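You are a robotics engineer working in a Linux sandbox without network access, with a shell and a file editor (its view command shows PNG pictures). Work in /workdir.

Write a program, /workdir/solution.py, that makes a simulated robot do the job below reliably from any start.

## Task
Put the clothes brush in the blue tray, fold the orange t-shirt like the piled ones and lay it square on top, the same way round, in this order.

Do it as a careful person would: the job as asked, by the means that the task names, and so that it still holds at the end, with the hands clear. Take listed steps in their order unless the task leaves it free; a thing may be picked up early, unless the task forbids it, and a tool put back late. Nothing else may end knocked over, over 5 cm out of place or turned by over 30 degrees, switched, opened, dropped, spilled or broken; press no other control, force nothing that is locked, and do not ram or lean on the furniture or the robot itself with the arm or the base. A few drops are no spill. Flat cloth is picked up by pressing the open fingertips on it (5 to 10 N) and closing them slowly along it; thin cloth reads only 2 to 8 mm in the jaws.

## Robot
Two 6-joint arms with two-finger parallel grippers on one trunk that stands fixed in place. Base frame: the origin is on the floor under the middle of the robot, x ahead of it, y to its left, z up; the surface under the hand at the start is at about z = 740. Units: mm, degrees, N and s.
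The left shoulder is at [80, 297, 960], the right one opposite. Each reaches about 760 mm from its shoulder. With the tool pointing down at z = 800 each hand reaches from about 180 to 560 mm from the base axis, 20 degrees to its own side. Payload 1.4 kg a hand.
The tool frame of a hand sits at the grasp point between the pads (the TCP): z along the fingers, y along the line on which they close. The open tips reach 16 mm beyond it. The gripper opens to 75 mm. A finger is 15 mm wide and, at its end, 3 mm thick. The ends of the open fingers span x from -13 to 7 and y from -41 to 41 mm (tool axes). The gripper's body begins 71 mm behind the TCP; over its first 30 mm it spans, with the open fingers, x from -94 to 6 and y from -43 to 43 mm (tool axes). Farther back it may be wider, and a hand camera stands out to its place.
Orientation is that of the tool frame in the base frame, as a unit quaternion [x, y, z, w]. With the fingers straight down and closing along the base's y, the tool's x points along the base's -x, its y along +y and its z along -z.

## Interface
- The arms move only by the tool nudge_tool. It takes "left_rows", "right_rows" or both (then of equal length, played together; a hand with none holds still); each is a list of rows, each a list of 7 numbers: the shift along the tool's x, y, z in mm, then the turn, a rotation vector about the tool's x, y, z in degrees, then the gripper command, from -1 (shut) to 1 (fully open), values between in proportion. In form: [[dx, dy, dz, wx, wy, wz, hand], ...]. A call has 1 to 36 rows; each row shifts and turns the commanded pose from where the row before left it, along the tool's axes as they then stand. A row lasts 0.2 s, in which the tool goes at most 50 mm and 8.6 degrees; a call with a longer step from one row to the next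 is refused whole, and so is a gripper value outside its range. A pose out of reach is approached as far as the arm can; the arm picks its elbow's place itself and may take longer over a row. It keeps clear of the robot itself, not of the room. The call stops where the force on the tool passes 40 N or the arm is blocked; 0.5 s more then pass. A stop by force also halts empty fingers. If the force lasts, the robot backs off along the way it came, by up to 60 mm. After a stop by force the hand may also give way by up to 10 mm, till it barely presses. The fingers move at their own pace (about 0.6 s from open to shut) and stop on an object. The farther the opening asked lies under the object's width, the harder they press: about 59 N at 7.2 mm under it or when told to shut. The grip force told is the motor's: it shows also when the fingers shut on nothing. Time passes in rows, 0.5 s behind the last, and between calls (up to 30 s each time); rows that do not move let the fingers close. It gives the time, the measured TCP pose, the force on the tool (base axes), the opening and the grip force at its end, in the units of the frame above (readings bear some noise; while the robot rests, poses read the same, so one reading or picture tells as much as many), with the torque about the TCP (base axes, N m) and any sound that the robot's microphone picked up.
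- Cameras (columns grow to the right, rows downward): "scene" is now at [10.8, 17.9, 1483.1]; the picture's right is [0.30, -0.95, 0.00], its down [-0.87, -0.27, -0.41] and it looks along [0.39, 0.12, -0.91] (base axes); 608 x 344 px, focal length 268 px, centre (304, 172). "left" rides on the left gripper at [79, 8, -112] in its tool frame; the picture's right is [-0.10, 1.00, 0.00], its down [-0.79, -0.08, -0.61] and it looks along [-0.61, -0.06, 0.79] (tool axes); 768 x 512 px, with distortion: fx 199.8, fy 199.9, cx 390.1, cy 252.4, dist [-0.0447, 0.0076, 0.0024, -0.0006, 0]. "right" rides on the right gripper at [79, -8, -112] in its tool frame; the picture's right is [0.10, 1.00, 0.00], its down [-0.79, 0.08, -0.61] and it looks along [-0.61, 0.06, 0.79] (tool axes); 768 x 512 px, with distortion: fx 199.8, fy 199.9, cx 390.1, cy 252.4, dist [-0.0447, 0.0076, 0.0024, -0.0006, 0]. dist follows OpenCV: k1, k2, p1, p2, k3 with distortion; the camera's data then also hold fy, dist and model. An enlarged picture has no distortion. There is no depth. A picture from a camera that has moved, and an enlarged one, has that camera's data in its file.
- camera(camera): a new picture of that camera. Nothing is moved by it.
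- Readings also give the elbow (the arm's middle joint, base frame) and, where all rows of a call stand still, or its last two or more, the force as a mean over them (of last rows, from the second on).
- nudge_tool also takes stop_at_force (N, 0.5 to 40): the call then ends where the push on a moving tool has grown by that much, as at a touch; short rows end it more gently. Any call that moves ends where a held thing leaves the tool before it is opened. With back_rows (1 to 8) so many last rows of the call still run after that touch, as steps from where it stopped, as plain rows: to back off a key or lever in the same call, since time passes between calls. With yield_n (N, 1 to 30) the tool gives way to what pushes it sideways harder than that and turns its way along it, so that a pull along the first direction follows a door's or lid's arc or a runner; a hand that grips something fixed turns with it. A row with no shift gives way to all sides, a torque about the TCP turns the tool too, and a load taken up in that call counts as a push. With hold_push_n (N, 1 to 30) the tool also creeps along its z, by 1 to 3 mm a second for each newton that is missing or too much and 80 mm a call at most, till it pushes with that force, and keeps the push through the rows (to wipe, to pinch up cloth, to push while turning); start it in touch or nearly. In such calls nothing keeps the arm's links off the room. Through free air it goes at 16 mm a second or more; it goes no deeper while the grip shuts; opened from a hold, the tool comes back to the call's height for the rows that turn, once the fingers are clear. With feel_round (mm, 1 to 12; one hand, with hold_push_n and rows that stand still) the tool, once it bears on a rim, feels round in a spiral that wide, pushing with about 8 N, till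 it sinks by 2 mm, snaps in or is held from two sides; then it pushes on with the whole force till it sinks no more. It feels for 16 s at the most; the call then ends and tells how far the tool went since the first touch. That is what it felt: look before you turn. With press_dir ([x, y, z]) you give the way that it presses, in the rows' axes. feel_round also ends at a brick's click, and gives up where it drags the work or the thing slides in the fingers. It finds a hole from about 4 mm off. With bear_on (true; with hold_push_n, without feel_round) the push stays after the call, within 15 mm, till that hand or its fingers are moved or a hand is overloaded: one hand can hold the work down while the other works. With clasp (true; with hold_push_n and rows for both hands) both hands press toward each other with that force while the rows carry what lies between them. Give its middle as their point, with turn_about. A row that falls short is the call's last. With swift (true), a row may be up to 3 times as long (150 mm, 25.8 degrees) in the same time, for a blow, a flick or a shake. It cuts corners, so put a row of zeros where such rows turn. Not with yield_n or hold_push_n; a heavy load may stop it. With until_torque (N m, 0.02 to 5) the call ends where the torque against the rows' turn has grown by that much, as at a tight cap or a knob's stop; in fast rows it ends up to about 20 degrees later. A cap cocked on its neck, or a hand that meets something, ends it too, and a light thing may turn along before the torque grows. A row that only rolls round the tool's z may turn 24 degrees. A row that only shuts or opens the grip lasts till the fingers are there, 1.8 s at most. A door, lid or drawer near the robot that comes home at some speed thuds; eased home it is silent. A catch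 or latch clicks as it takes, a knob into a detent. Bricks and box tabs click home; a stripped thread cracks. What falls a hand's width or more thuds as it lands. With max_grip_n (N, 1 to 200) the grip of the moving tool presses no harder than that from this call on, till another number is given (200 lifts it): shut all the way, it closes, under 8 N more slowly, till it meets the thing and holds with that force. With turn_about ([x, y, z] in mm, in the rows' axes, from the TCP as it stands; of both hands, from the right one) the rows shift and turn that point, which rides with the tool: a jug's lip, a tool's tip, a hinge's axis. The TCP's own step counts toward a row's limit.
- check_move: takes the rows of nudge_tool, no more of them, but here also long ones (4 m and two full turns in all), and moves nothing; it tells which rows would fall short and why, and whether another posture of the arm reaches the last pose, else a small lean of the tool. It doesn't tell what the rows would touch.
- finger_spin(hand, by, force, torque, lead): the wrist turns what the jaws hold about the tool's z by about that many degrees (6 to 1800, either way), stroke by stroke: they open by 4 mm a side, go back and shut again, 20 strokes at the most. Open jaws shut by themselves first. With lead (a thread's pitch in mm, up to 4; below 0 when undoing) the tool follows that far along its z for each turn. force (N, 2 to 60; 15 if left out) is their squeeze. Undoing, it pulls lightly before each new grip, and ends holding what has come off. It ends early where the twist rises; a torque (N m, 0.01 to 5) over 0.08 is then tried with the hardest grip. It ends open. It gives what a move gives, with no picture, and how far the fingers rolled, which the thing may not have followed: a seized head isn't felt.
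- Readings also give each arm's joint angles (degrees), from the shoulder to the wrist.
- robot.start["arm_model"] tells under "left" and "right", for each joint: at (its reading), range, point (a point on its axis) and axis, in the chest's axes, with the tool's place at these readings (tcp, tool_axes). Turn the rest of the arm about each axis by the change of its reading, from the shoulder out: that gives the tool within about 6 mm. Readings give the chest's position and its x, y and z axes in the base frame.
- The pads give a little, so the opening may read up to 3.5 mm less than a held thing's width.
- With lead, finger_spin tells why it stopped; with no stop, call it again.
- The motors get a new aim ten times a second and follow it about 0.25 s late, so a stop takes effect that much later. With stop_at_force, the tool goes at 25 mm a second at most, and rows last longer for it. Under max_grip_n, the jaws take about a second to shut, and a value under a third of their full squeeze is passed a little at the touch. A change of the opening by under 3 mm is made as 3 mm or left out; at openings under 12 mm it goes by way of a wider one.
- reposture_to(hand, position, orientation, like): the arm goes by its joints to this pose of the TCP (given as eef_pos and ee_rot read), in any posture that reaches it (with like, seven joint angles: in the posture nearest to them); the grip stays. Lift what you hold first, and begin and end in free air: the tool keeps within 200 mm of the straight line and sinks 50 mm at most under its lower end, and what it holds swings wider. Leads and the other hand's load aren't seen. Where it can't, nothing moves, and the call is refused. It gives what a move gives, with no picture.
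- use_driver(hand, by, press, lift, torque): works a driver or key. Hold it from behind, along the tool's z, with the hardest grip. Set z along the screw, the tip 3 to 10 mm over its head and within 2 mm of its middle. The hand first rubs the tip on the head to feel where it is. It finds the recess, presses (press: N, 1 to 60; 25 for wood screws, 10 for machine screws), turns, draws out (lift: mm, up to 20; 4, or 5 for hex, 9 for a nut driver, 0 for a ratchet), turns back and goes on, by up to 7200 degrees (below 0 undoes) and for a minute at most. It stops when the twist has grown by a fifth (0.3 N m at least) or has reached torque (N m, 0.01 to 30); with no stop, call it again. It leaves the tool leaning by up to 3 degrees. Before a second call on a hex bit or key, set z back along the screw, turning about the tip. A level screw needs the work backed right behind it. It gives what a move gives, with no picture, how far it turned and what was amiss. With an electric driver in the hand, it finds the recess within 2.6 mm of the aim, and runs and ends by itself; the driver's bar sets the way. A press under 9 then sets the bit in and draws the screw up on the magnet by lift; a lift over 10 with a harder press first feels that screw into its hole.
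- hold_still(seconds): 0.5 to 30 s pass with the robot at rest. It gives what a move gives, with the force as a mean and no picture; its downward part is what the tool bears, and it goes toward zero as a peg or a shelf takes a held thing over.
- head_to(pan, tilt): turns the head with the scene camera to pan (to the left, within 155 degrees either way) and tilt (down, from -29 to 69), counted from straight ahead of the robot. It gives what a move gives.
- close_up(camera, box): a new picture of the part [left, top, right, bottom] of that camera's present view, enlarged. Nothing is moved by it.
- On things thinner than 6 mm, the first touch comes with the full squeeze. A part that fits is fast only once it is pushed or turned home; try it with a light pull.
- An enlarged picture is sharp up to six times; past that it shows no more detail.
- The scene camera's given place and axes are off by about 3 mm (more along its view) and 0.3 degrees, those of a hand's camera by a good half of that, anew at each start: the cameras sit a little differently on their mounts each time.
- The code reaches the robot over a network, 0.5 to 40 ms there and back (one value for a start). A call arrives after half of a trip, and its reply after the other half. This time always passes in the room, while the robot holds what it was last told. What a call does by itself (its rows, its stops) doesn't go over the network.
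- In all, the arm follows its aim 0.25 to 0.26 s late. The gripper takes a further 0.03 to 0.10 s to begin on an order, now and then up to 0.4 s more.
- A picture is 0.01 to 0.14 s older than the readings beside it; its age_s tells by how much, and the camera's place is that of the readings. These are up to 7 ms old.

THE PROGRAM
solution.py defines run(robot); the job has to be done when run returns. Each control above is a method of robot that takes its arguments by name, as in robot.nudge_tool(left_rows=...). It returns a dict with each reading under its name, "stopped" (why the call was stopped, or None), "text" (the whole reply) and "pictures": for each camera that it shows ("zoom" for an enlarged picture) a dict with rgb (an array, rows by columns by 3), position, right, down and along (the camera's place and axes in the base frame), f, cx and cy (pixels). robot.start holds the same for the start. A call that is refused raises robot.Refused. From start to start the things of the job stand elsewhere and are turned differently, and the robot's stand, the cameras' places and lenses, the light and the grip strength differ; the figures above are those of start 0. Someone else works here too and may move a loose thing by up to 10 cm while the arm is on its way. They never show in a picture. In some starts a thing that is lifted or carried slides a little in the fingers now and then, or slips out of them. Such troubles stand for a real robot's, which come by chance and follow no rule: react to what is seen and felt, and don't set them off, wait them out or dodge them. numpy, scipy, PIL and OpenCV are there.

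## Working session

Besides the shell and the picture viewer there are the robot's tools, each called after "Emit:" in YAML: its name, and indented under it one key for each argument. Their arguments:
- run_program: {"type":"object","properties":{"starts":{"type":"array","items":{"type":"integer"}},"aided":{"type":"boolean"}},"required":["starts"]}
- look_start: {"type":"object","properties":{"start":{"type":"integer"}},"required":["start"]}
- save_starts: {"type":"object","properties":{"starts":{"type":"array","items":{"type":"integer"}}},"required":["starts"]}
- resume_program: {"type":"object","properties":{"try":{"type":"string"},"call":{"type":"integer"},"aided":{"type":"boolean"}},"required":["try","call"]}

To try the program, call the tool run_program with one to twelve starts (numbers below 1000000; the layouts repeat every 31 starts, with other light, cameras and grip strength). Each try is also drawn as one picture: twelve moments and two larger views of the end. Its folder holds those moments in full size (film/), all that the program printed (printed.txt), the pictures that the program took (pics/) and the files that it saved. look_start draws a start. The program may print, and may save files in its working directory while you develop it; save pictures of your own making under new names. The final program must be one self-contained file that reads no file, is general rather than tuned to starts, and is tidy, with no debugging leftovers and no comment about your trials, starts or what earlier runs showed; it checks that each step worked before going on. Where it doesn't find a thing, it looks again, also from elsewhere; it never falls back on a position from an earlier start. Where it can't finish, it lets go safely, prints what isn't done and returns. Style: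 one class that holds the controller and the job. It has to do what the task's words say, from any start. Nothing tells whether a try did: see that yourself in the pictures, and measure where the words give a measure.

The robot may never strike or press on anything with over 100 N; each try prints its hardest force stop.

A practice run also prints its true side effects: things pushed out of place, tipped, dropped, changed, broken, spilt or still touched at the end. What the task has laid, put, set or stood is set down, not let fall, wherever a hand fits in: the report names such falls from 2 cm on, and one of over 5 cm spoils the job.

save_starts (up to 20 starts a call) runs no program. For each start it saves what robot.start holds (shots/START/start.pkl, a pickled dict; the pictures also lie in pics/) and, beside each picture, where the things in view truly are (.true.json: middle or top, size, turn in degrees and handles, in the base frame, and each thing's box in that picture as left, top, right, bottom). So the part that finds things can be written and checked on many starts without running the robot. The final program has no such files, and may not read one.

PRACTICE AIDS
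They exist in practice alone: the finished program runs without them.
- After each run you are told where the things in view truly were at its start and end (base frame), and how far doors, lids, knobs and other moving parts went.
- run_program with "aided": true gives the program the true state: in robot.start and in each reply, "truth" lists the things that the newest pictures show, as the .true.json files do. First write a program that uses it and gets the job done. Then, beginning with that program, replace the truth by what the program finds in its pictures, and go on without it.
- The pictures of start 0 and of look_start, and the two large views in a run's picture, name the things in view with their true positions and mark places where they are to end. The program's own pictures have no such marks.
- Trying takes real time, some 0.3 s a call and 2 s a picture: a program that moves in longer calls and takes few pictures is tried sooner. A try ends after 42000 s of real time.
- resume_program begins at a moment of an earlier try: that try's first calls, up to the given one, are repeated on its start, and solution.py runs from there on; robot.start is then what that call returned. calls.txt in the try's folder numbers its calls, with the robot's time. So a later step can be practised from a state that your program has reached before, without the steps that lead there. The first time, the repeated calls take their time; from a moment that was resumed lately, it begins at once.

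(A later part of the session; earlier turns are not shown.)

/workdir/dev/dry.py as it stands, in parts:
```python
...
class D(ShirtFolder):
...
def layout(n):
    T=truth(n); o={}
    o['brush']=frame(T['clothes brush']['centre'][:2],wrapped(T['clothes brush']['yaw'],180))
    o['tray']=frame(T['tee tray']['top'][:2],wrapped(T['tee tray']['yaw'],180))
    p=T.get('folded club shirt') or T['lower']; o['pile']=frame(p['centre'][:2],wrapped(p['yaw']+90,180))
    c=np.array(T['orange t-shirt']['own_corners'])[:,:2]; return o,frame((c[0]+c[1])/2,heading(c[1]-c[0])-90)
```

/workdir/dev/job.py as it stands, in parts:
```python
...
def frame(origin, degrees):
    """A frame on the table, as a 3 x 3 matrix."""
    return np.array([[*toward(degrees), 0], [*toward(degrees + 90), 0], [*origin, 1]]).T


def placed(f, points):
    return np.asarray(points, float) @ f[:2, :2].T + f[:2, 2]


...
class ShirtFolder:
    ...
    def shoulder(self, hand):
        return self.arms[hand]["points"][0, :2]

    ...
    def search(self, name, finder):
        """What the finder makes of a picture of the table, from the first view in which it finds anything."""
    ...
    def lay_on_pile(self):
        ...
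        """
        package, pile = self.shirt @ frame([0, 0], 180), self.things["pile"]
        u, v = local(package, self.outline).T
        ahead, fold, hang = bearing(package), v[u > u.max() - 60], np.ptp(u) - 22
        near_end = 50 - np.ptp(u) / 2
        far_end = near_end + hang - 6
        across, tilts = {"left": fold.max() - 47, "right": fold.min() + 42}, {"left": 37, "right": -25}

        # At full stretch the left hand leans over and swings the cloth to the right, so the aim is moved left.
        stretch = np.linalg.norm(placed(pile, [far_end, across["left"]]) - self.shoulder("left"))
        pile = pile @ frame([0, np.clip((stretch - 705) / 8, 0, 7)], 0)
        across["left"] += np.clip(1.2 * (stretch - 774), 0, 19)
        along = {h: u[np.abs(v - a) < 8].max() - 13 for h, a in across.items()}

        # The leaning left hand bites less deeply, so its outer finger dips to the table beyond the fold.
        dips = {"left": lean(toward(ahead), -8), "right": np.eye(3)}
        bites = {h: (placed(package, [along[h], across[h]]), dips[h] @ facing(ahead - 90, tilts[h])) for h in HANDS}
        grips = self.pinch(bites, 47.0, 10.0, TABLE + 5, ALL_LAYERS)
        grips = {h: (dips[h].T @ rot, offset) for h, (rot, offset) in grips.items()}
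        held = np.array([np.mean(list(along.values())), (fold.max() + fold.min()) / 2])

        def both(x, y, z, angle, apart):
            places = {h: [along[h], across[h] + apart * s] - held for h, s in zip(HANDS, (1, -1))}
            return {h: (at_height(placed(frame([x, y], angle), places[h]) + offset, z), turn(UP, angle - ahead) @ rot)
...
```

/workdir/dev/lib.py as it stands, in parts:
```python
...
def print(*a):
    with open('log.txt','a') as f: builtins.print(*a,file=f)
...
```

Emit:
run_program:
  starts: [864,865,866,867,868,869,870,871,872,873]

```text
start 864: the program ran to its end; ended at 242 s after 112 calls; force stops 0; side effects: none; picture: runs/085_start864/film.png
truly, at the start (base frame, mm): clothes brush middle [264.0, -2.0, 757.0], turned -3.0 degrees; tee tray top [558.0, -204.0, 744.0], turned -64.0 degrees; orange t-shirt middle [454.0, 240.0, 742.0], its own corners (two of the hem, then the upper outer ends) [[204.0, 45.0, 742.0], [185.0, 409.0, 743.0], [567.0, 521.0, 743.0], [595.0, -27.0, 743.0]], the middle of its top edge [678.0, 252.0, 742.0], 100% lying open; folded club shirt middle [310.0, -253.0, 771.0], turned -90.0 degrees; folded club shirt middle [307.0, -262.0, 750.0], turned -93.0 degrees; blue tray middle [558.0, -204.0, 751.0], turned -64.0 degrees; paper tape roll middle [224.0, 560.0, 752.0], turned -90.0 degrees
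truly, at the end (base frame, mm): clothes brush middle [560.0, -204.0, 761.0], turned -64.0 degrees; tee tray top [558.0, -204.0, 744.0], turned -64.0 degrees; orange t-shirt middle [292.0, -261.0, 797.0], its own corners (two of the hem, then the upper outer ends) [[415.0, -236.0, 786.0], [378.0, -309.0, 788.0], [331.0, -209.0, 801.0], [342.0, -309.0, 810.0]], the middle of its top edge [418.0, -260.0, 784.0], 26% lying open; paper tape roll middle [224.0, 560.0, 752.0], turned -90.0 degrees; remote middle [249.0, -620.0, 749.0], turned -10.0 degrees; preamp middle [389.0, -630.0, 751.0], turned -98.0 degrees; mailer left inner wall middle [306.0, -741.0, 741.0], turned to 0.0 degrees (shut 90.0, open 0.0); mailer left wall top middle [306.0, -775.0, 741.0], turned to 0.0 degrees (shut 90.0, open 0.0); folded club shirt middle [309.0, -253.0, 771.0], turned -90.0 degrees; folded club shirt middle [307.0, -262.0, 750.0], turned -93.0 degrees; mailer left outer wall middle [306.0, -810.0, 741.0], turned to -0.0 degrees (shut 90.0, open 0.0); mailer left back ear middle [395.0, -819.0, 741.0], turned to 0.0 degrees (shut 90.0, open 0.0); mailer left front ear middle [217.0, -819.0, 741.0], turned to -0.0 degrees (shut 90.0, open 0.0); badge carton middle [614.0, -420.0, 770.0], turned -90.0 degrees; mailer left lid wing middle [486.0, -830.0, 741.0], turned to 0.0 degrees (shut 90.0, open 0.0)
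truly, parts that move: mailer left inner wall turns from 90 (shut) to 0 (open) degrees: 0 at the start, 0 to 0 on the way, 0 at the end; mailer left wall top turns from 90 (shut) to 0 (open) degrees: 0 at the start, 0 to 0 on the way, 0 at the end; mailer left outer wall turns from 90 (shut) to 0 (open) degrees: -0 at the start, -0 to -0 on the way, -0 at the end; mailer left back ear turns from 90 (shut) to 0 (open) degrees: 0 at the start, 0 to 0 on the way, 0 at the end; mailer left front ear turns from 90 (shut) to 0 (open) degrees: -0 at the start, -0 to -0 on the way, -0 at the end; mailer left lid wing turns from 90 (shut) to 0 (open) degrees: 0 at the start, 0 to 0 on the way, 0 at the end

start 865: the program ran to its end; ended at 267 s after 116 calls; force stops 0; side effects: none; picture: runs/085_start865/film.png
truly, at the start (base frame, mm): clothes brush middle [448.0, 19.0, 757.0], turned -27.0 degrees; tee tray top [647.0, -142.0, 744.0], turned -62.0 degrees; orange t-shirt middle [504.0, 290.0, 742.0], its own corners (two of the hem, then the upper outer ends) [[254.0, 95.0, 742.0], [235.0, 459.0, 743.0], [617.0, 571.0, 743.0], [645.0, 23.0, 743.0]], the middle of its top edge [728.0, 302.0, 742.0], 100% lying open; folded club shirt middle [368.0, -219.0, 771.0], turned -83.0 degrees; folded club shirt middle [371.0, -223.0, 750.0], turned -86.0 degrees; paper tape roll middle [274.0, 610.0, 752.0], turned -90.0 degrees; blue tray middle [647.0, -142.0, 751.0], turned -62.0 degrees
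truly, at the end (base frame, mm): clothes brush middle [650.0, -136.0, 761.0], turned 121.0 degrees; tee tray top [647.0, -143.0, 744.0], turned -62.0 degrees; orange t-shirt middle [359.0, -219.0, 794.0], its own corners (two of the hem, then the upper outer ends) [[477.0, -182.0, 791.0], [476.0, -228.0, 789.0], [389.0, -165.0, 799.0], [408.0, -258.0, 799.0]], the middle of its top edge [478.0, -196.0, 799.0], 27% lying open; paper tape roll middle [274.0, 610.0, 752.0], turned -90.0 degrees; remote middle [299.0, -570.0, 749.0], turned -10.0 degrees; preamp middle [439.0, -580.0, 751.0], turned -98.0 degrees; mailer left inner wall middle [356.0, -691.0, 741.0], turned to 0.0 degrees (shut 90.0, open 0.0); mailer left wall top middle [356.0, -725.0, 741.0], turned to 0.0 degrees (shut 90.0, open 0.0); mailer left outer wall middle [356.0, -760.0, 741.0], turned to -0.0 degrees (shut 90.0, open 0.0); mailer left front ear middle [267.0, -769.0, 741.0], turned to -0.0 degrees (shut 90.0, open 0.0); mailer left back ear middle [445.0, -769.0, 741.0], turned to 0.0 degrees (shut 90.0, open 0.0); mailer left lid wing middle [536.0, -780.0, 741.0], turned to 0.0 degrees (shut 90.0, open 0.0); folded club shirt middle [368.0, -219.0, 771.0], turned -83.0 degrees; folded club shirt middle [371.0, -223.0, 750.0], turned -86.0 degrees; mailer front wall middle [266.0, -890.0, 741.0], turned to 0.0 degrees (shut 90.0, open 0.0); mailer middle [356.0, -890.0, 741.0], turned -90.0 degrees
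truly, parts that move: mailer left inner wall turns from 90 (shut) to 0 (open) degrees: 0 at the start, 0 to 0 on the way, 0 at the end; mailer left wall top turns from 90 (shut) to 0 (open) degrees: 0 at the start, 0 to 0 on the way, 0 at the end; mailer left outer wall turns from 90 (shut) to 0 (open) degrees: -0 at the start, -0 to -0 on the way, -0 at the end; mailer left back ear turns from 90 (shut) to 0 (open) degrees: 0 at the start, 0 to 0 on the way, 0 at the end; mailer left lid wing turns from 90 (shut) to 0 (open) degrees: 0 at the start, 0 to 0 on the way, 0 at the end; mailer back wall turns from 90 (shut) to 0 (open) degrees: -0 at the start, -0 to -0 on the way, -0 at the end; mailer left front ear turns from 90 (shut) to 0 (open) degrees: -0 at the start, -0 to -0 on the way, -0 at the end; mailer front wall turns from 90 (shut) to 0 (open) degrees: 0 at the start, 0 to 0 on the way, 0 at the end

start 866: the program ran to its end; ended at 256 s after 112 calls; force stops 0; side effects: none; picture: runs/085_start866/film.png
truly, at the start (base frame, mm): clothes brush middle [300.0, -107.0, 757.0], turned -39.0 degrees; tee tray top [624.0, -210.0, 744.0], turned -104.0 degrees; orange t-shirt middle [454.0, 190.0, 742.0], its own corners (two of the hem, then the upper outer ends) [[204.0, -5.0, 742.0], [185.0, 359.0, 743.0], [567.0, 471.0, 743.0], [595.0, -77.0, 743.0]], the middle of its top edge [678.0, 202.0, 742.0], 100% lying open; folded club shirt middle [314.0, -306.0, 771.0], turned -91.0 degrees; folded club shirt middle [312.0, -316.0, 750.0], turned -93.0 degrees; blue tray middle [624.0, -210.0, 751.0], turned -104.0 degrees; paper tape roll middle [224.0, 510.0, 752.0], turned -90.0 degrees
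truly, at the end (base frame, mm): clothes brush middle [632.0, -205.0, 761.0], turned -105.0 degrees; tee tray top [624.0, -210.0, 744.0], turned -104.0 degrees; orange t-shirt middle [306.0, -317.0, 794.0], its own corners (two of the hem, then the upper outer ends) [[436.0, -262.0, 784.0], [428.0, -379.0, 787.0], [352.0, -272.0, 796.0], [350.0, -362.0, 791.0]], the middle of its top edge [424.0, -322.0, 787.0], 27% lying open; paper tape roll middle [224.0, 510.0, 752.0], turned -90.0 degrees; remote middle [249.0, -670.0, 749.0], turned -10.0 degrees; preamp middle [389.0, -680.0, 751.0], turned -98.0 degrees; folded club shirt middle [314.0, -306.0, 771.0], turned -91.0 degrees; folded club shirt middle [312.0, -316.0, 750.0], turned -93.0 degrees; mailer left inner wall middle [306.0, -791.0, 741.0], turned to 0.0 degrees (shut 90.0, open 0.0); mailer left wall top middle [306.0, -825.0, 741.0], turned to 0.0 degrees (shut 90.0, open 0.0); badge carton middle [614.0, -470.0, 770.0], turned -90.0 degrees; mailer left outer wall middle [306.0, -860.0, 741.0], turned to -0.0 degrees (shut 90.0, open 0.0); mailer left front ear middle [217.0, -869.0, 741.0], turned to -0.0 degrees (shut 90.0, open 0.0); mailer left back ear middle [395.0, -869.0, 741.0], turned to 0.0 degrees (shut 90.0, open 0.0)
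truly, parts that move: mailer left inner wall turns from 90 (shut) to 0 (open) degrees: 0 at the start, 0 to 0 on the way, 0 at the end; mailer left wall top turns from 90 (shut) to 0 (open) degrees: 0 at the start, 0 to 0 on the way, 0 at the end; mailer left outer wall turns from 90 (shut) to 0 (open) degrees: -0 at the start, -0 to -0 on the way, -0 at the end; mailer left back ear turns from 90 (shut) to 0 (open) degrees: 0 at the start, 0 to 0 on the way, 0 at the end; mailer left lid wing turns from 90 (shut) to 0 (open) degrees: 0 at the start, 0 to 0 on the way, 0 at the end; mailer left front ear turns from 90 (shut) to 0 (open) degrees: -0 at the start, -0 to -0 on the way, -0 at the end

start 867: the program ran to its end; ended at 264 s after 112 calls; force stops 0; side effects: none; picture: runs/085_start867/film.png
truly, at the start (base frame, mm): clothes brush middle [388.0, -111.0, 757.0], turned -23.0 degrees; tee tray top [562.0, -202.0, 744.0], turned -82.0 degrees; orange t-shirt middle [469.0, 222.0, 742.0], its own corners (two of the hem, then the upper outer ends) [[217.0, 30.0, 742.0], [202.0, 394.0, 743.0], [585.0, 502.0, 743.0], [607.0, -47.0, 743.0]], the middle of its top edge [693.0, 231.0, 742.0], 100% lying open; folded club shirt middle [320.0, -296.0, 771.0], turned -94.0 degrees; folded club shirt middle [317.0, -308.0, 750.0], turned -97.0 degrees; blue tray middle [562.0, -202.0, 751.0], turned -82.0 degrees; paper tape roll middle [224.0, 560.0, 752.0], turned -90.0 degrees
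truly, at the end (base frame, mm): clothes brush middle [558.0, -207.0, 761.0], turned -81.0 degrees; tee tray top [561.0, -202.0, 744.0], turned -82.0 degrees; orange t-shirt middle [302.0, -300.0, 794.0], its own corners (two of the hem, then the upper outer ends) [[413.0, -271.0, 786.0], [412.0, -353.0, 786.0], [358.0, -267.0, 808.0], [339.0, -349.0, 805.0]], the middle of its top edge [427.0, -305.0, 783.0], 26% lying open; paper tape roll middle [224.0, 560.0, 752.0], turned -90.0 degrees; remote middle [249.0, -620.0, 749.0], turned -10.0 degrees; preamp middle [389.0, -630.0, 751.0], turned -98.0 degrees; mailer left inner wall middle [306.0, -741.0, 741.0], turned to 0.0 degrees (shut 90.0, open 0.0); mailer left wall top middle [306.0, -775.0, 741.0], turned to 0.0 degrees (shut 90.0, open 0.0); folded club shirt middle [320.0, -296.0, 771.0], turned -94.0 degrees; folded club shirt middle [317.0, -308.0, 750.0], turned -97.0 degrees; mailer left outer wall middle [306.0, -810.0, 741.0], turned to -0.0 degrees (shut 90.0, open 0.0); mailer left back ear middle [395.0, -819.0, 741.0], turned to 0.0 degrees (shut 90.0, open 0.0); mailer left front ear middle [217.0, -819.0, 741.0], turned to -0.0 degrees (shut 90.0, open 0.0); badge carton middle [614.0, -420.0, 770.0], turned -90.0 degrees; mailer left lid wing middle [486.0, -830.0, 741.0], turned to 0.0 degrees (shut 90.0, open 0.0); mailer middle [306.0, -940.0, 741.0], turned -90.0 degrees
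truly, parts that move: mailer left inner wall turns from 90 (shut) to 0 (open) degrees: 0 at the start, 0 to 0 on the way, 0 at the end; mailer left wall top turns from 90 (shut) to 0 (open) degrees: 0 at the start, 0 to 0 on the way, 0 at the end; mailer left outer wall turns from 90 (shut) to 0 (open) degrees: -0 at the start, -0 to -0 on the way, -0 at the end; mailer left back ear turns from 90 (shut) to 0 (open) degrees: 0 at the start, 0 to 0 on the way, 0 at the end; mailer left lid wing turns from 90 (shut) to 0 (open) degrees: 0 at the start, 0 to 0 on the way, 0 at the end; mailer left front ear turns from 90 (shut) to 0 (open) degrees: -0 at the start, -0 to -0 on the way, -0 at the end; mailer back wall turns from 90 (shut) to 0 (open) degrees: -0 at the start, -0 to -0 on the way, -0 at the end

start 868: the program ran to its end; ended at 264 s after 112 calls; force stops 0; side effects: none; picture: runs/085_start868/film.png
truly, at the start (base frame, mm): clothes brush middle [325.0, -70.0, 757.0], turned 168.0 degrees; tee tray top [603.0, -215.0, 744.0], turned -129.0 degrees; orange t-shirt middle [454.0, 240.0, 742.0], its own corners (two of the hem, then the upper outer ends) [[204.0, 45.0, 742.0], [185.0, 409.0, 743.0], [567.0, 521.0, 743.0], [595.0, -27.0, 743.0]], the middle of its top edge [678.0, 252.0, 742.0], 100% lying open; folded club shirt middle [323.0, -282.0, 771.0], turned -86.0 degrees; folded club shirt middle [324.0, -288.0, 750.0], turned -89.0 degrees; blue tray middle [603.0, -215.0, 751.0], turned -129.0 degrees; paper tape roll middle [224.0, 560.0, 752.0], turned -90.0 degrees
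truly, at the end (base frame, mm): clothes brush middle [602.0, -213.0, 761.0], turned -121.0 degrees; tee tray top [603.0, -215.0, 744.0], turned -129.0 degrees; orange t-shirt middle [308.0, -295.0, 791.0], its own corners (two of the hem, then the upper outer ends) [[431.0, -211.0, 791.0], [435.0, -376.0, 786.0], [342.0, -260.0, 795.0], [355.0, -331.0, 792.0]], the middle of its top edge [431.0, -296.0, 783.0], 30% lying open; paper tape roll middle [224.0, 560.0, 752.0], turned -90.0 degrees; remote middle [249.0, -620.0, 749.0], turned -10.0 degrees; preamp middle [389.0, -630.0, 751.0], turned -98.0 degrees; mailer left inner wall middle [306.0, -741.0, 741.0], turned to 0.0 degrees (shut 90.0, open 0.0); mailer left wall top middle [306.0, -775.0, 741.0], turned to 0.0 degrees (shut 90.0, open 0.0); folded club shirt middle [323.0, -282.0, 771.0], turned -86.0 degrees; folded club shirt middle [324.0, -288.0, 750.0], turned -89.0 degrees; mailer left outer wall middle [306.0, -810.0, 741.0], turned to -0.0 degrees (shut 90.0, open 0.0); mailer left front ear middle [217.0, -819.0, 741.0], turned to -0.0 degrees (shut 90.0, open 0.0); mailer left back ear middle [395.0, -819.0, 741.0], turned to 0.0 degrees (shut 90.0, open 0.0); badge carton middle [614.0, -420.0, 770.0], turned -90.0 degrees; mailer left lid wing middle [486.0, -830.0, 741.0], turned to 0.0 degrees (shut 90.0, open 0.0); mailer middle [306.0, -940.0, 741.0], turned -90.0 degrees
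truly, parts that move: mailer left inner wall turns from 90 (shut) to 0 (open) degrees: 0 at the start, 0 to 0 on the way, 0 at the end; mailer left wall top turns from 90 (shut) to 0 (open) degrees: 0 at the start, 0 to 0 on the way, 0 at the end; mailer left outer wall turns from 90 (shut) to 0 (open) degrees: -0 at the start, -0 to -0 on the way, -0 at the end; mailer left back ear turns from 90 (shut) to 0 (open) degrees: 0 at the start, 0 to 0 on the way, 0 at the end; mailer left lid wing turns from 90 (shut) to 0 (open) degrees: 0 at the start, 0 to 0 on the way, 0 at the end; mailer left front ear turns from 90 (shut) to 0 (open) degrees: -0 at the start, -0 to -0 on the way, -0 at the end; mailer back wall turns from 90 (shut) to 0 (open) degrees: -0 at the start, -0 to -0 on the way, -0 at the end

start 869: the program ran to its end; ended at 275 s after 119 calls; force stops 0; side effects: none; picture: runs/085_start869/film.png
truly, at the start (base frame, mm): clothes brush middle [270.0, -142.0, 757.0], turned -10.0 degrees; tee tray top [542.0, -237.0, 744.0], turned -95.0 degrees; orange t-shirt middle [454.0, 190.0, 742.0], its own corners (two of the hem, then the upper outer ends) [[204.0, -5.0, 742.0], [185.0, 359.0, 743.0], [567.0, 471.0, 743.0], [595.0, -77.0, 743.0]], the middle of its top edge [678.0, 202.0, 742.0], 100% lying open; folded club shirt middle [310.0, -307.0, 771.0], turned -86.0 degrees; folded club shirt middle [311.0, -313.0, 750.0], turned -89.0 degrees; blue tray middle [542.0, -237.0, 751.0], turned -95.0 degrees; paper tape roll middle [224.0, 510.0, 752.0], turned -90.0 degrees
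truly, at the end (base frame, mm): clothes brush middle [544.0, -238.0, 761.0], turned 85.0 degrees; tee tray top [542.0, -237.0, 744.0], turned -95.0 degrees; orange t-shirt middle [295.0, -313.0, 794.0], its own corners (two of the hem, then the upper outer ends) [[418.0, -260.0, 787.0], [419.0, -332.0, 789.0], [335.0, -273.0, 797.0], [337.0, -360.0, 799.0]], the middle of its top edge [413.0, -302.0, 792.0], 26% lying open; paper tape roll middle [224.0, 510.0, 752.0], turned -90.0 degrees; remote middle [249.0, -670.0, 749.0], turned -10.0 degrees; preamp middle [389.0, -680.0, 751.0], turned -98.0 degrees; mailer left inner wall middle [306.0, -791.0, 741.0], turned to 0.0 degrees (shut 90.0, open 0.0); folded club shirt middle [310.0, -307.0, 771.0], turned -86.0 degrees; folded club shirt middle [311.0, -313.0, 750.0], turned -89.0 degrees; mailer left wall top middle [306.0, -825.0, 741.0], turned to 0.0 degrees (shut 90.0, open 0.0); mailer left outer wall middle [306.0, -860.0, 741.0], turned to -0.0 degrees (shut 90.0, open 0.0); badge carton middle [614.0, -470.0, 770.0], turned -90.0 degrees; mailer left front ear middle [217.0, -869.0, 741.0], turned to -0.0 degrees (shut 90.0, open 0.0); mailer left back ear middle [395.0, -869.0, 741.0], turned to 0.0 degrees (shut 90.0, open 0.0); mailer left lid wing middle [486.0, -880.0, 741.0], turned to 0.0 degrees (shut 90.0, open 0.0)
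truly, parts that move: mailer left inner wall turns from 90 (shut) to 0 (open) degrees: 0 at the start, 0 to 0 on the way, 0 at the end; mailer left front ear turns from 90 (shut) to 0 (open) degrees: -0 at the start, -0 to -0 on the way, -0 at the end; mailer left lid wing turns from 90 (shut) to 0 (open) degrees: 0 at the start, 0 to 0 on the way, 0 at the end; mailer left outer wall turns from 90 (shut) to 0 (open) degrees: -0 at the start, -0 to -0 on the way, -0 at the end; mailer left back ear turns from 90 (shut) to 0 (open) degrees: 0 at the start, 0 to 0 on the way, 0 at the end; mailer left wall top turns from 90 (shut) to 0 (open) degrees: 0 at the start, 0 to 0 on the way, 0 at the end

start 870: the program ran to its end; ended at 275 s after 112 calls; force stops 0; side effects: none; picture: runs/085_start870/film.png
truly, at the start (base frame, mm): clothes brush middle [413.0, -230.0, 757.0], turned -29.0 degrees; tee tray top [602.0, -343.0, 744.0], turned -57.0 degrees; orange t-shirt middle [454.0, 90.0, 742.0], its own corners (two of the hem, then the upper outer ends) [[204.0, -105.0, 742.0], [185.0, 259.0, 743.0], [567.0, 371.0, 743.0], [595.0, -177.0, 743.0]], the middle of its top edge [678.0, 102.0, 742.0], 100% lying open; folded club shirt middle [304.0, -424.0, 771.0], turned -90.0 degrees; folded club shirt middle [301.0, -433.0, 750.0], turned -92.0 degrees; blue tray middle [602.0, -343.0, 751.0], turned -57.0 degrees; paper tape roll middle [224.0, 410.0, 752.0], turned -90.0 degrees; badge carton middle [614.0, -570.0, 770.0], turned -90.0 degrees
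truly, at the end (base frame, mm): clothes brush middle [602.0, -337.0, 761.0], turned -58.0 degrees; tee tray top [602.0, -343.0, 744.0], turned -57.0 degrees; orange t-shirt middle [296.0, -419.0, 795.0], its own corners (two of the hem, then the upper outer ends) [[432.0, -369.0, 786.0], [409.0, -464.0, 789.0], [327.0, -376.0, 796.0], [338.0, -471.0, 796.0]], the middle of its top edge [411.0, -408.0, 791.0], 26% lying open; folded club shirt middle [304.0, -424.0, 771.0], turned -90.0 degrees; folded club shirt middle [301.0, -433.0, 750.0], turned -92.0 degrees; paper tape roll middle [224.0, 410.0, 752.0], turned -90.0 degrees; remote middle [249.0, -770.0, 749.0], turned -10.0 degrees; preamp middle [389.0, -780.0, 751.0], turned -98.0 degrees; badge carton middle [614.0, -570.0, 770.0], turned -90.0 degrees; mailer left inner wall middle [306.0, -891.0, 741.0], turned to 0.0 degrees (shut 90.0, open 0.0); blue tray middle [602.0, -343.0, 751.0], turned -57.0 degrees; mailer left wall top middle [306.0, -925.0, 741.0], turned to 0.0 degrees (shut 90.0, open 0.0)
truly, parts that move: mailer left inner wall turns from 90 (shut) to 0 (open) degrees: 0 at the start, 0 to 0 on the way, 0 at the end; mailer left wall top turns from 90 (shut) to 0 (open) degrees: 0 at the start, 0 to 0 on the way, 0 at the end; room door lever turns from 0 (shut) to 40 (open) degrees: -0 at the start, -0 to -0 on the way, -0 at the end

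start 871: the program ran to its end; ended at 272 s after 116 calls; force stops 0; side effects: none; picture: runs/085_start871/film.png
truly, at the start (base frame, mm): clothes brush middle [233.0, -166.0, 757.0], turned 8.0 degrees; tee tray top [600.0, -259.0, 744.0], turned -84.0 degrees; orange t-shirt middle [454.0, 140.0, 742.0], its own corners (two of the hem, then the upper outer ends) [[204.0, -55.0, 742.0], [185.0, 309.0, 743.0], [567.0, 421.0, 743.0], [595.0, -127.0, 743.0]], the middle of its top edge [678.0, 152.0, 742.0], 100% lying open; folded club shirt middle [322.0, -346.0, 771.0], turned -84.0 degrees; folded club shirt middle [325.0, -350.0, 750.0], turned -87.0 degrees; blue tray middle [600.0, -259.0, 751.0], turned -84.0 degrees; paper tape roll middle [224.0, 460.0, 752.0], turned -90.0 degrees
truly, at the end (base frame, mm): clothes brush middle [604.0, -265.0, 761.0], turned 98.0 degrees; tee tray top [600.0, -259.0, 744.0], turned -84.0 degrees; orange t-shirt middle [314.0, -354.0, 794.0], its own corners (two of the hem, then the upper outer ends) [[430.0, -316.0, 786.0], [433.0, -390.0, 788.0], [349.0, -304.0, 800.0], [359.0, -398.0, 793.0]], the middle of its top edge [433.0, -346.0, 791.0], 26% lying open; paper tape roll middle [224.0, 460.0, 752.0], turned -90.0 degrees; folded club shirt middle [322.0, -346.0, 771.0], turned -84.0 degrees; folded club shirt middle [325.0, -350.0, 750.0], turned -87.0 degrees; remote middle [249.0, -720.0, 749.0], turned -10.0 degrees; preamp middle [389.0, -730.0, 751.0], turned -98.0 degrees; badge carton middle [614.0, -520.0, 770.0], turned -90.0 degrees; mailer left inner wall middle [306.0, -841.0, 741.0], turned to 0.0 degrees (shut 90.0, open 0.0); mailer left wall top middle [306.0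, -875.0, 741.0], turned to 0.0 degrees (shut 90.0, open 0.0); mailer left outer wall middle [306.0, -910.0, 741.0], turned to -0.0 degrees (shut 90.0, open 0.0); mailer left back ear middle [395.0, -919.0, 741.0], turned to 0.0 degrees (shut 90.0, open 0.0); mailer left front ear middle [217.0, -919.0, 741.0], turned to -0.0 degrees (shut 90.0, open 0.0)
truly, parts that move: mailer left inner wall turns from 90 (shut) to 0 (open) degrees: 0 at the start, 0 to 0 on the way, 0 at the end; mailer left wall top turns from 90 (shut) to 0 (open) degrees: 0 at the start, 0 to 0 on the way, 0 at the end; mailer left outer wall turns from 90 (shut) to 0 (open) degrees: -0 at the start, -0 to -0 on the way, -0 at the end; mailer left back ear turns from 90 (shut) to 0 (open) degrees: 0 at the start, 0 to 0 on the way, 0 at the end; mailer left front ear turns from 90 (shut) to 0 (open) degrees: -0 at the start, -0 to -0 on the way, -0 at the end; room door lever turns from 0 (shut) to 40 (open) degrees: -0 at the start, -0 to -0 on the way, -0 at the end

start 872: the program ran to its end; ended at 264 s after 116 calls; force stops 0; side effects: none; picture: runs/085_start872/film.png
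truly, at the start (base frame, mm): clothes brush middle [381.0, -35.0, 757.0], turned -47.0 degrees; tee tray top [636.0, -230.0, 744.0], turned -93.0 degrees; orange t-shirt middle [554.0, 240.0, 742.0], its own corners (two of the hem, then the upper outer ends) [[304.0, 45.0, 742.0], [285.0, 409.0, 743.0], [667.0, 521.0, 743.0], [695.0, -27.0, 743.0]], the middle of its top edge [778.0, 252.0, 742.0], 100% lying open; folded club shirt middle [412.0, -257.0, 771.0], turned -87.0 degrees; folded club shirt middle [411.0, -264.0, 750.0], turned -90.0 degrees; blue tray middle [636.0, -230.0, 751.0], turned -93.0 degrees
truly, at the end (base frame, mm): clothes brush middle [639.0, -228.0, 761.0], turned -95.0 degrees; tee tray top [636.0, -230.0, 744.0], turned -93.0 degrees; orange t-shirt middle [410.0, -260.0, 794.0], its own corners (two of the hem, then the upper outer ends) [[513.0, -220.0, 791.0], [529.0, -305.0, 790.0], [463.0, -209.0, 802.0], [464.0, -297.0, 798.0]], the middle of its top edge [529.0, -253.0, 782.0], 27% lying open; paper tape roll middle [324.0, 560.0, 752.0], turned -90.0 degrees; remote middle [349.0, -620.0, 749.0], turned -10.0 degrees; preamp middle [489.0, -630.0, 751.0], turned -98.0 degrees; mailer left inner wall middle [406.0, -741.0, 741.0], turned to 0.0 degrees (shut 90.0, open 0.0); mailer left wall top middle [406.0, -775.0, 741.0], turned to 0.0 degrees (shut 90.0, open 0.0); mailer left front ear middle [317.0, -819.0, 741.0], turned to -0.0 degrees (shut 90.0, open 0.0); mailer left outer wall middle [406.0, -810.0, 741.0], turned to -0.0 degrees (shut 90.0, open 0.0); folded club shirt middle [412.0, -257.0, 771.0], turned -87.0 degrees; folded club shirt middle [411.0, -264.0, 750.0], turned -90.0 degrees; mailer left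 back ear middle [495.0, -819.0, 741.0], turned to 0.0 degrees (shut 90.0, open 0.0); mailer front wall middle [316.0, -940.0, 741.0], turned to 0.0 degrees (shut 90.0, open 0.0)
truly, parts that move: mailer left inner wall turns from 90 (shut) to 0 (open) degrees: 0 at the start, 0 to 0 on the way, 0 at the end; mailer left wall top turns from 90 (shut) to 0 (open) degrees: 0 at the start, 0 to 0 on the way, 0 at the end; mailer left outer wall turns from 90 (shut) to 0 (open) degrees: -0 at the start, -0 to -0 on the way, -0 at the end; mailer left back ear turns from 90 (shut) to 0 (open) degrees: 0 at the start, 0 to 0 on the way, 0 at the end; mailer left front ear turns from 90 (shut) to 0 (open) degrees: -0 at the start, -0 to -0 on the way, -0 at the end; mailer front wall turns from 90 (shut) to 0 (open) degrees: 0 at the start, 0 to 0 on the way, 0 at the end; mailer left lid wing turns from 90 (shut) to 0 (open) degrees: 0 at the start, 0 to 0 on the way, 0 at the end

start 873: the program ran to its end; ended at 281 s after 116 calls; force stops 0; side effects: none; picture: runs/085_start873/film.png
truly, at the start (base frame, mm): clothes brush middle [395.0, -33.0, 757.0], turned 177.0 degrees; tee tray top [640.0, -183.0, 744.0], turned -87.0 degrees; orange t-shirt middle [554.0, 240.0, 742.0], its own corners (two of the hem, then the upper outer ends) [[304.0, 45.0, 742.0], [285.0, 409.0, 743.0], [667.0, 521.0, 743.0], [695.0, -27.0, 743.0]], the middle of its top edge [778.0, 252.0, 742.0], 100% lying open; folded club shirt middle [421.0, -230.0, 771.0], turned -83.0 degrees; folded club shirt middle [424.0, -234.0, 750.0], turned -86.0 degrees; blue tray middle [640.0, -183.0, 751.0], turned -87.0 degrees; paper tape roll middle [324.0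, 560.0, 752.0], turned -90.0 degrees
truly, at the end (base frame, mm): clothes brush middle [646.0, -176.0, 761.0], turned 91.0 degrees; tee tray top [640.0, -183.0, 744.0], turned -87.0 degrees; orange t-shirt middle [415.0, -228.0, 794.0], its own corners (two of the hem, then the upper outer ends) [[521.0, -156.0, 783.0], [524.0, -245.0, 786.0], [459.0, -189.0, 803.0], [487.0, -217.0, 796.0]], the middle of its top edge [536.0, -225.0, 783.0], 29% lying open; paper tape roll middle [324.0, 560.0, 752.0], turned -90.0 degrees; remote middle [349.0, -620.0, 749.0], turned -10.0 degrees; preamp middle [489.0, -630.0, 751.0], turned -98.0 degrees; mailer left inner wall middle [406.0, -741.0, 741.0], turned to 0.0 degrees (shut 90.0, open 0.0); mailer left wall top middle [406.0, -775.0, 741.0], turned to 0.0 degrees (shut 90.0, open 0.0); mailer left front ear middle [317.0, -819.0, 741.0], turned to -0.0 degrees (shut 90.0, open 0.0); mailer left outer wall middle [406.0, -810.0, 741.0], turned to -0.0 degrees (shut 90.0, open 0.0); folded club shirt middle [421.0, -230.0, 771.0], turned -83.0 degrees; folded club shirt middle [424.0, -234.0, 750.0], turned -86.0 degrees; mailer left back ear middle [495.0, -819.0, 741.0], turned to 0.0 degrees (shut 90.0, open 0.0); mailer front wall middle [316.0, -940.0, 741.0], turned to 0.0 degrees (shut 90.0, open 0.0); mailer left lid wing middle [586.0, -830.0, 741.0], turned to 0.0 degrees (shut 90.0, open 0.0)
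truly, parts that move: mailer left inner wall turns from 90 (shut) to 0 (open) degrees: 0 at the start, 0 to 0 on the way, 0 at the end; mailer left wall top turns from 90 (shut) to 0 (open) degrees: 0 at the start, 0 to 0 on the way, 0 at the end; mailer left front ear turns from 90 (shut) to 0 (open) degrees: -0 at the start, -0 to -0 on the way, -0 at the end; mailer left outer wall turns from 90 (shut) to 0 (open) degrees: -0 at the start, -0 to -0 on the way, -0 at the end; mailer left back ear turns from 90 (shut) to 0 (open) degrees: 0 at the start, 0 to 0 on the way, 0 at the end; mailer front wall turns from 90 (shut) to 0 (open) degrees: 0 at the start, 0 to 0 on the way, 0 at the end; mailer left lid wing turns from 90 (shut) to 0 (open) degrees: 0 at the start, 0 to 0 on the way, 0 at the end
```

```bash
cd /workdir/dev; python meas.py 085; grep -H . ../runs/085*/printed.txt; python fin.py 085
```

```text
085_start864 L27 right    4 left(shoulder)   -2 width  217 far  -11 print [-25. -11.] turn  6.0
085_start865 L28 right   -8 left(shoulder)   10 width  217 far    3 print [-20.   8.] turn  5.2
085_start866 L29 right   24 left(shoulder)   -8 width  231 far   -1 print [-28. -25.] turn  1.5
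085_start867 L30 right    2 left(shoulder)   -4 width  214 far  -13 print [-28. -12.] turn  5.4
085_start868 L 0 right   22 left(shoulder)   -2 width  235 far  -12 print [-40. -12.] turn -4.7
085_start869 L 1 right    2 left(shoulder)   -0 width  216 far   -2 print [-31.  -3.] turn  3.4
085_start870 L 2 right  -10 left(shoulder)    6 width  211 far   -2 print [-30.  11.] turn  3.8
085_start871 L 3 right    6 left(shoulder)    2 width  223 far   -4 print [-32.  -6.] turn -2.7
085_start872 L 4 right   -4 left(shoulder)    2 width  213 far    1 print [-18.  -3.] turn  3.0
085_start873 L 5 right   -0 left(shoulder)    8 width  222 far   -1 print [-17.  -5.] turn -1.6
```

View /workdir/dev/t.png

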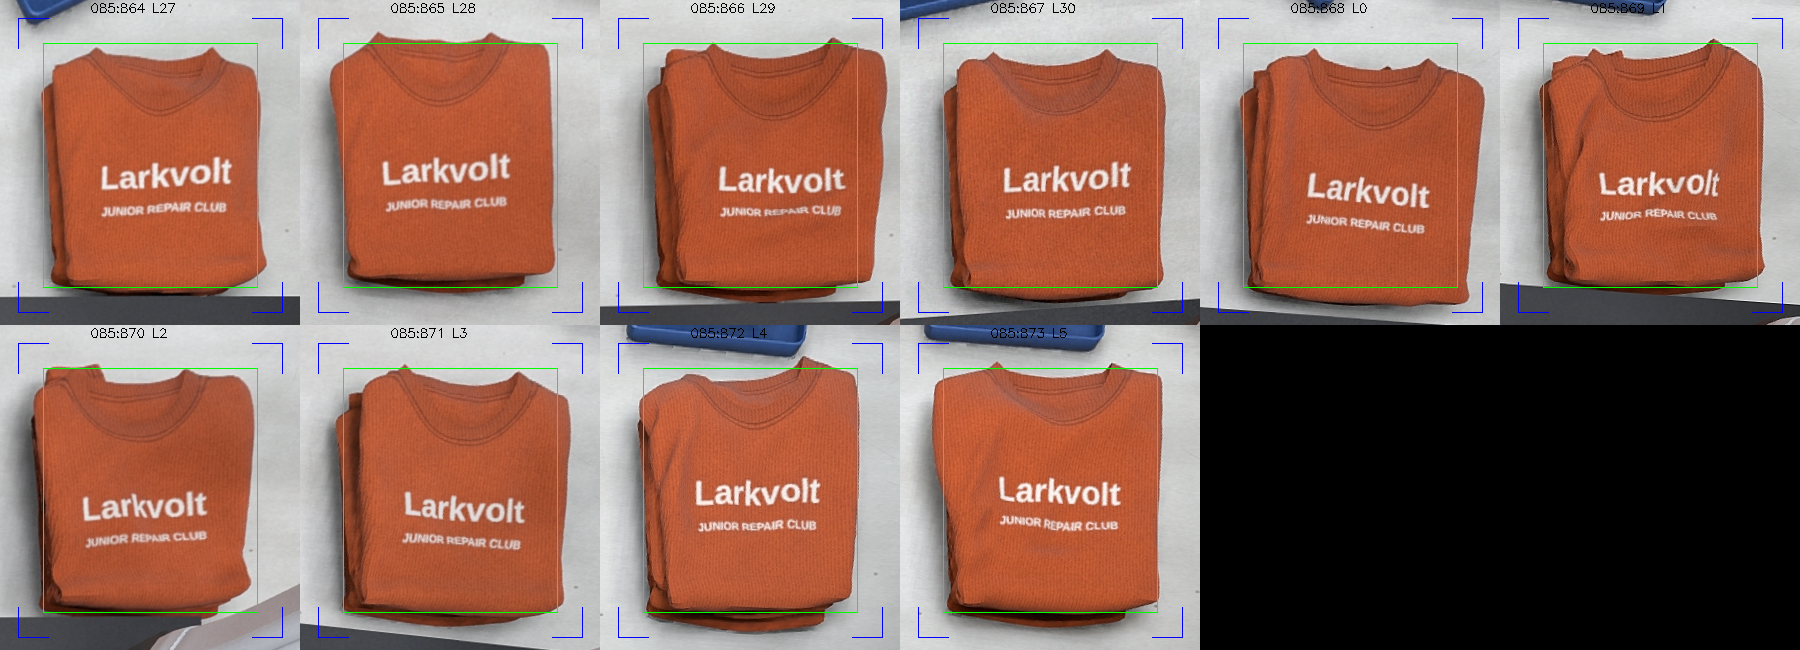

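```bash
cd /workdir/dev; python meas.py 084 085 | awk '{print substr($1,1,3)":"substr($1,10), $0}' | sed 's/ 0.._start...//; s/left(shoulder)/left/; s/  */ /g' >> m.txt; cat > bias.py <<'E'
from dry import *
import re,glob
c=D(); R=[]
for l in open('m.txt'):
    m=re.search(r'(\d+):(\d+) .*right (\S+) left (\S+) width (\S+) far (\S+) print \[ ?(\S+) +(\S+?) ?\]',l)
    run,n,*v=[float(x) for x in m.groups()]
    if run==67 or (run,n) in((68,817),(70,837),(71,850)): continue
    P=layout(int(n))[0]['pile']; st=np.linalg.norm(placed(P,[144,52])-c.shoulder('left'))
    R.append([run,st,*v])
R=np.array(R); np.set_printoptions(suppress=True)
for runs in ((63,65),(68,71),(84,85)):
  for lo,hi in((0,700),(700,735),(735,770),(770,900)):
    k=(R[:,0]>=runs[0])&(R[:,0]<=runs[1])&(R[:,1]>=lo)&(R[:,1]<hi)
    if k.any(): print(runs,lo,hi,k.sum(),'right,left,width,far,px,py',R[k,2:].mean(0).round(),'sd right',R[k,2].std().round())
E
python bias.py; diff <(grep -n "stretch" ../runs/063_start775/solution.py | cut -d: -f2-) <(grep -n stretch job.py | cut -d: -f2-)
```

```text
(63, 65) 0 700 21 right,left,width,far,px,py [ -1.   2. 216.  -7. -21.  -4.] sd right 10.0
(63, 65) 700 735 9 right,left,width,far,px,py [  0.   3. 218.  -5. -24.  -4.] sd right 10.0
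(63, 65) 735 770 2 right,left,width,far,px,py [  9.   3. 228. -10. -29.   2.] sd right 9.0
(63, 65) 770 900 4 right,left,width,far,px,py [  2.   2. 219.   0. -18.  -8.] sd right 8.0
(68, 71) 0 700 24 right,left,width,far,px,py [  6.   0. 221.  -5. -22.  -6.] sd right 7.0
(68, 71) 700 735 11 right,left,width,far,px,py [  8.   1. 224.  -9. -25.  -4.] sd right 9.0
(68, 71) 735 770 3 right,left,width,far,px,py [  7.   4. 226. -12. -26.   4.] sd right 7.0
(68, 71) 770 900 3 right,left,width,far,px,py [ -3.   7. 219.  -5. -27.   3.] sd right 2.0
(84, 85) 0 700 12 right,left,width,far,px,py [  2.   0. 217.  -7. -29.  -6.] sd right 11.0
(84, 85) 700 735 6 right,left,width,far,px,py [ -2.   0. 213.  -8. -27.  -2.] sd right 7.0
(84, 85) 735 770 1 right,left,width,far,px,py [  8.  -6. 218.  -8. -36.  -8.] sd right 0.0
(84, 85) 770 900 3 right,left,width,far,px,py [ -3.   4. 216.  -2. -30.   3.] sd right 9.0
```

```bash
cd /workdir/dev; python - <<'E'
s=open('job.py').read()
def rep(a,b):
    global s
    assert s.count(a)==1,a
    s=s.replace(a,b)
rep("""        # At full stretch the left hand leans over and swings the cloth to the right, so the aim is moved left.
        stretch = np.linalg.norm(placed(pile, [far_end, across["left"]]) - self.shoulder("left"))
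        pile = pile @ frame([0, np.clip((stretch - 705) / 8, 0, 7)], 0)
""","""        # The leaning left hand swings the cloth to the right, so the aim is moved left.
        # For a pile at the end of its reach, that hand holds nearer to its own corner.
        stretch = np.linalg.norm(placed(pile, [far_end, across["left"]]) - self.shoulder("left"))
        pile = pile @ frame([0, 5.5], 0)
""")
rep("        # The leaning left hand bites less deeply, so its outer finger dips to the table beyond the fold.\n",
    "        # A leaning hand bites less deeply, so the left one's outer finger dips to the table beyond the fold.\n")
open('job.py','w').write(s)
E
awk 'length>120{print FILENAME": "FNR}' job.py; python -c "import job"; cp job.py job_v17.py; cp job.py ../solution.py
```

```text
(no output)
```

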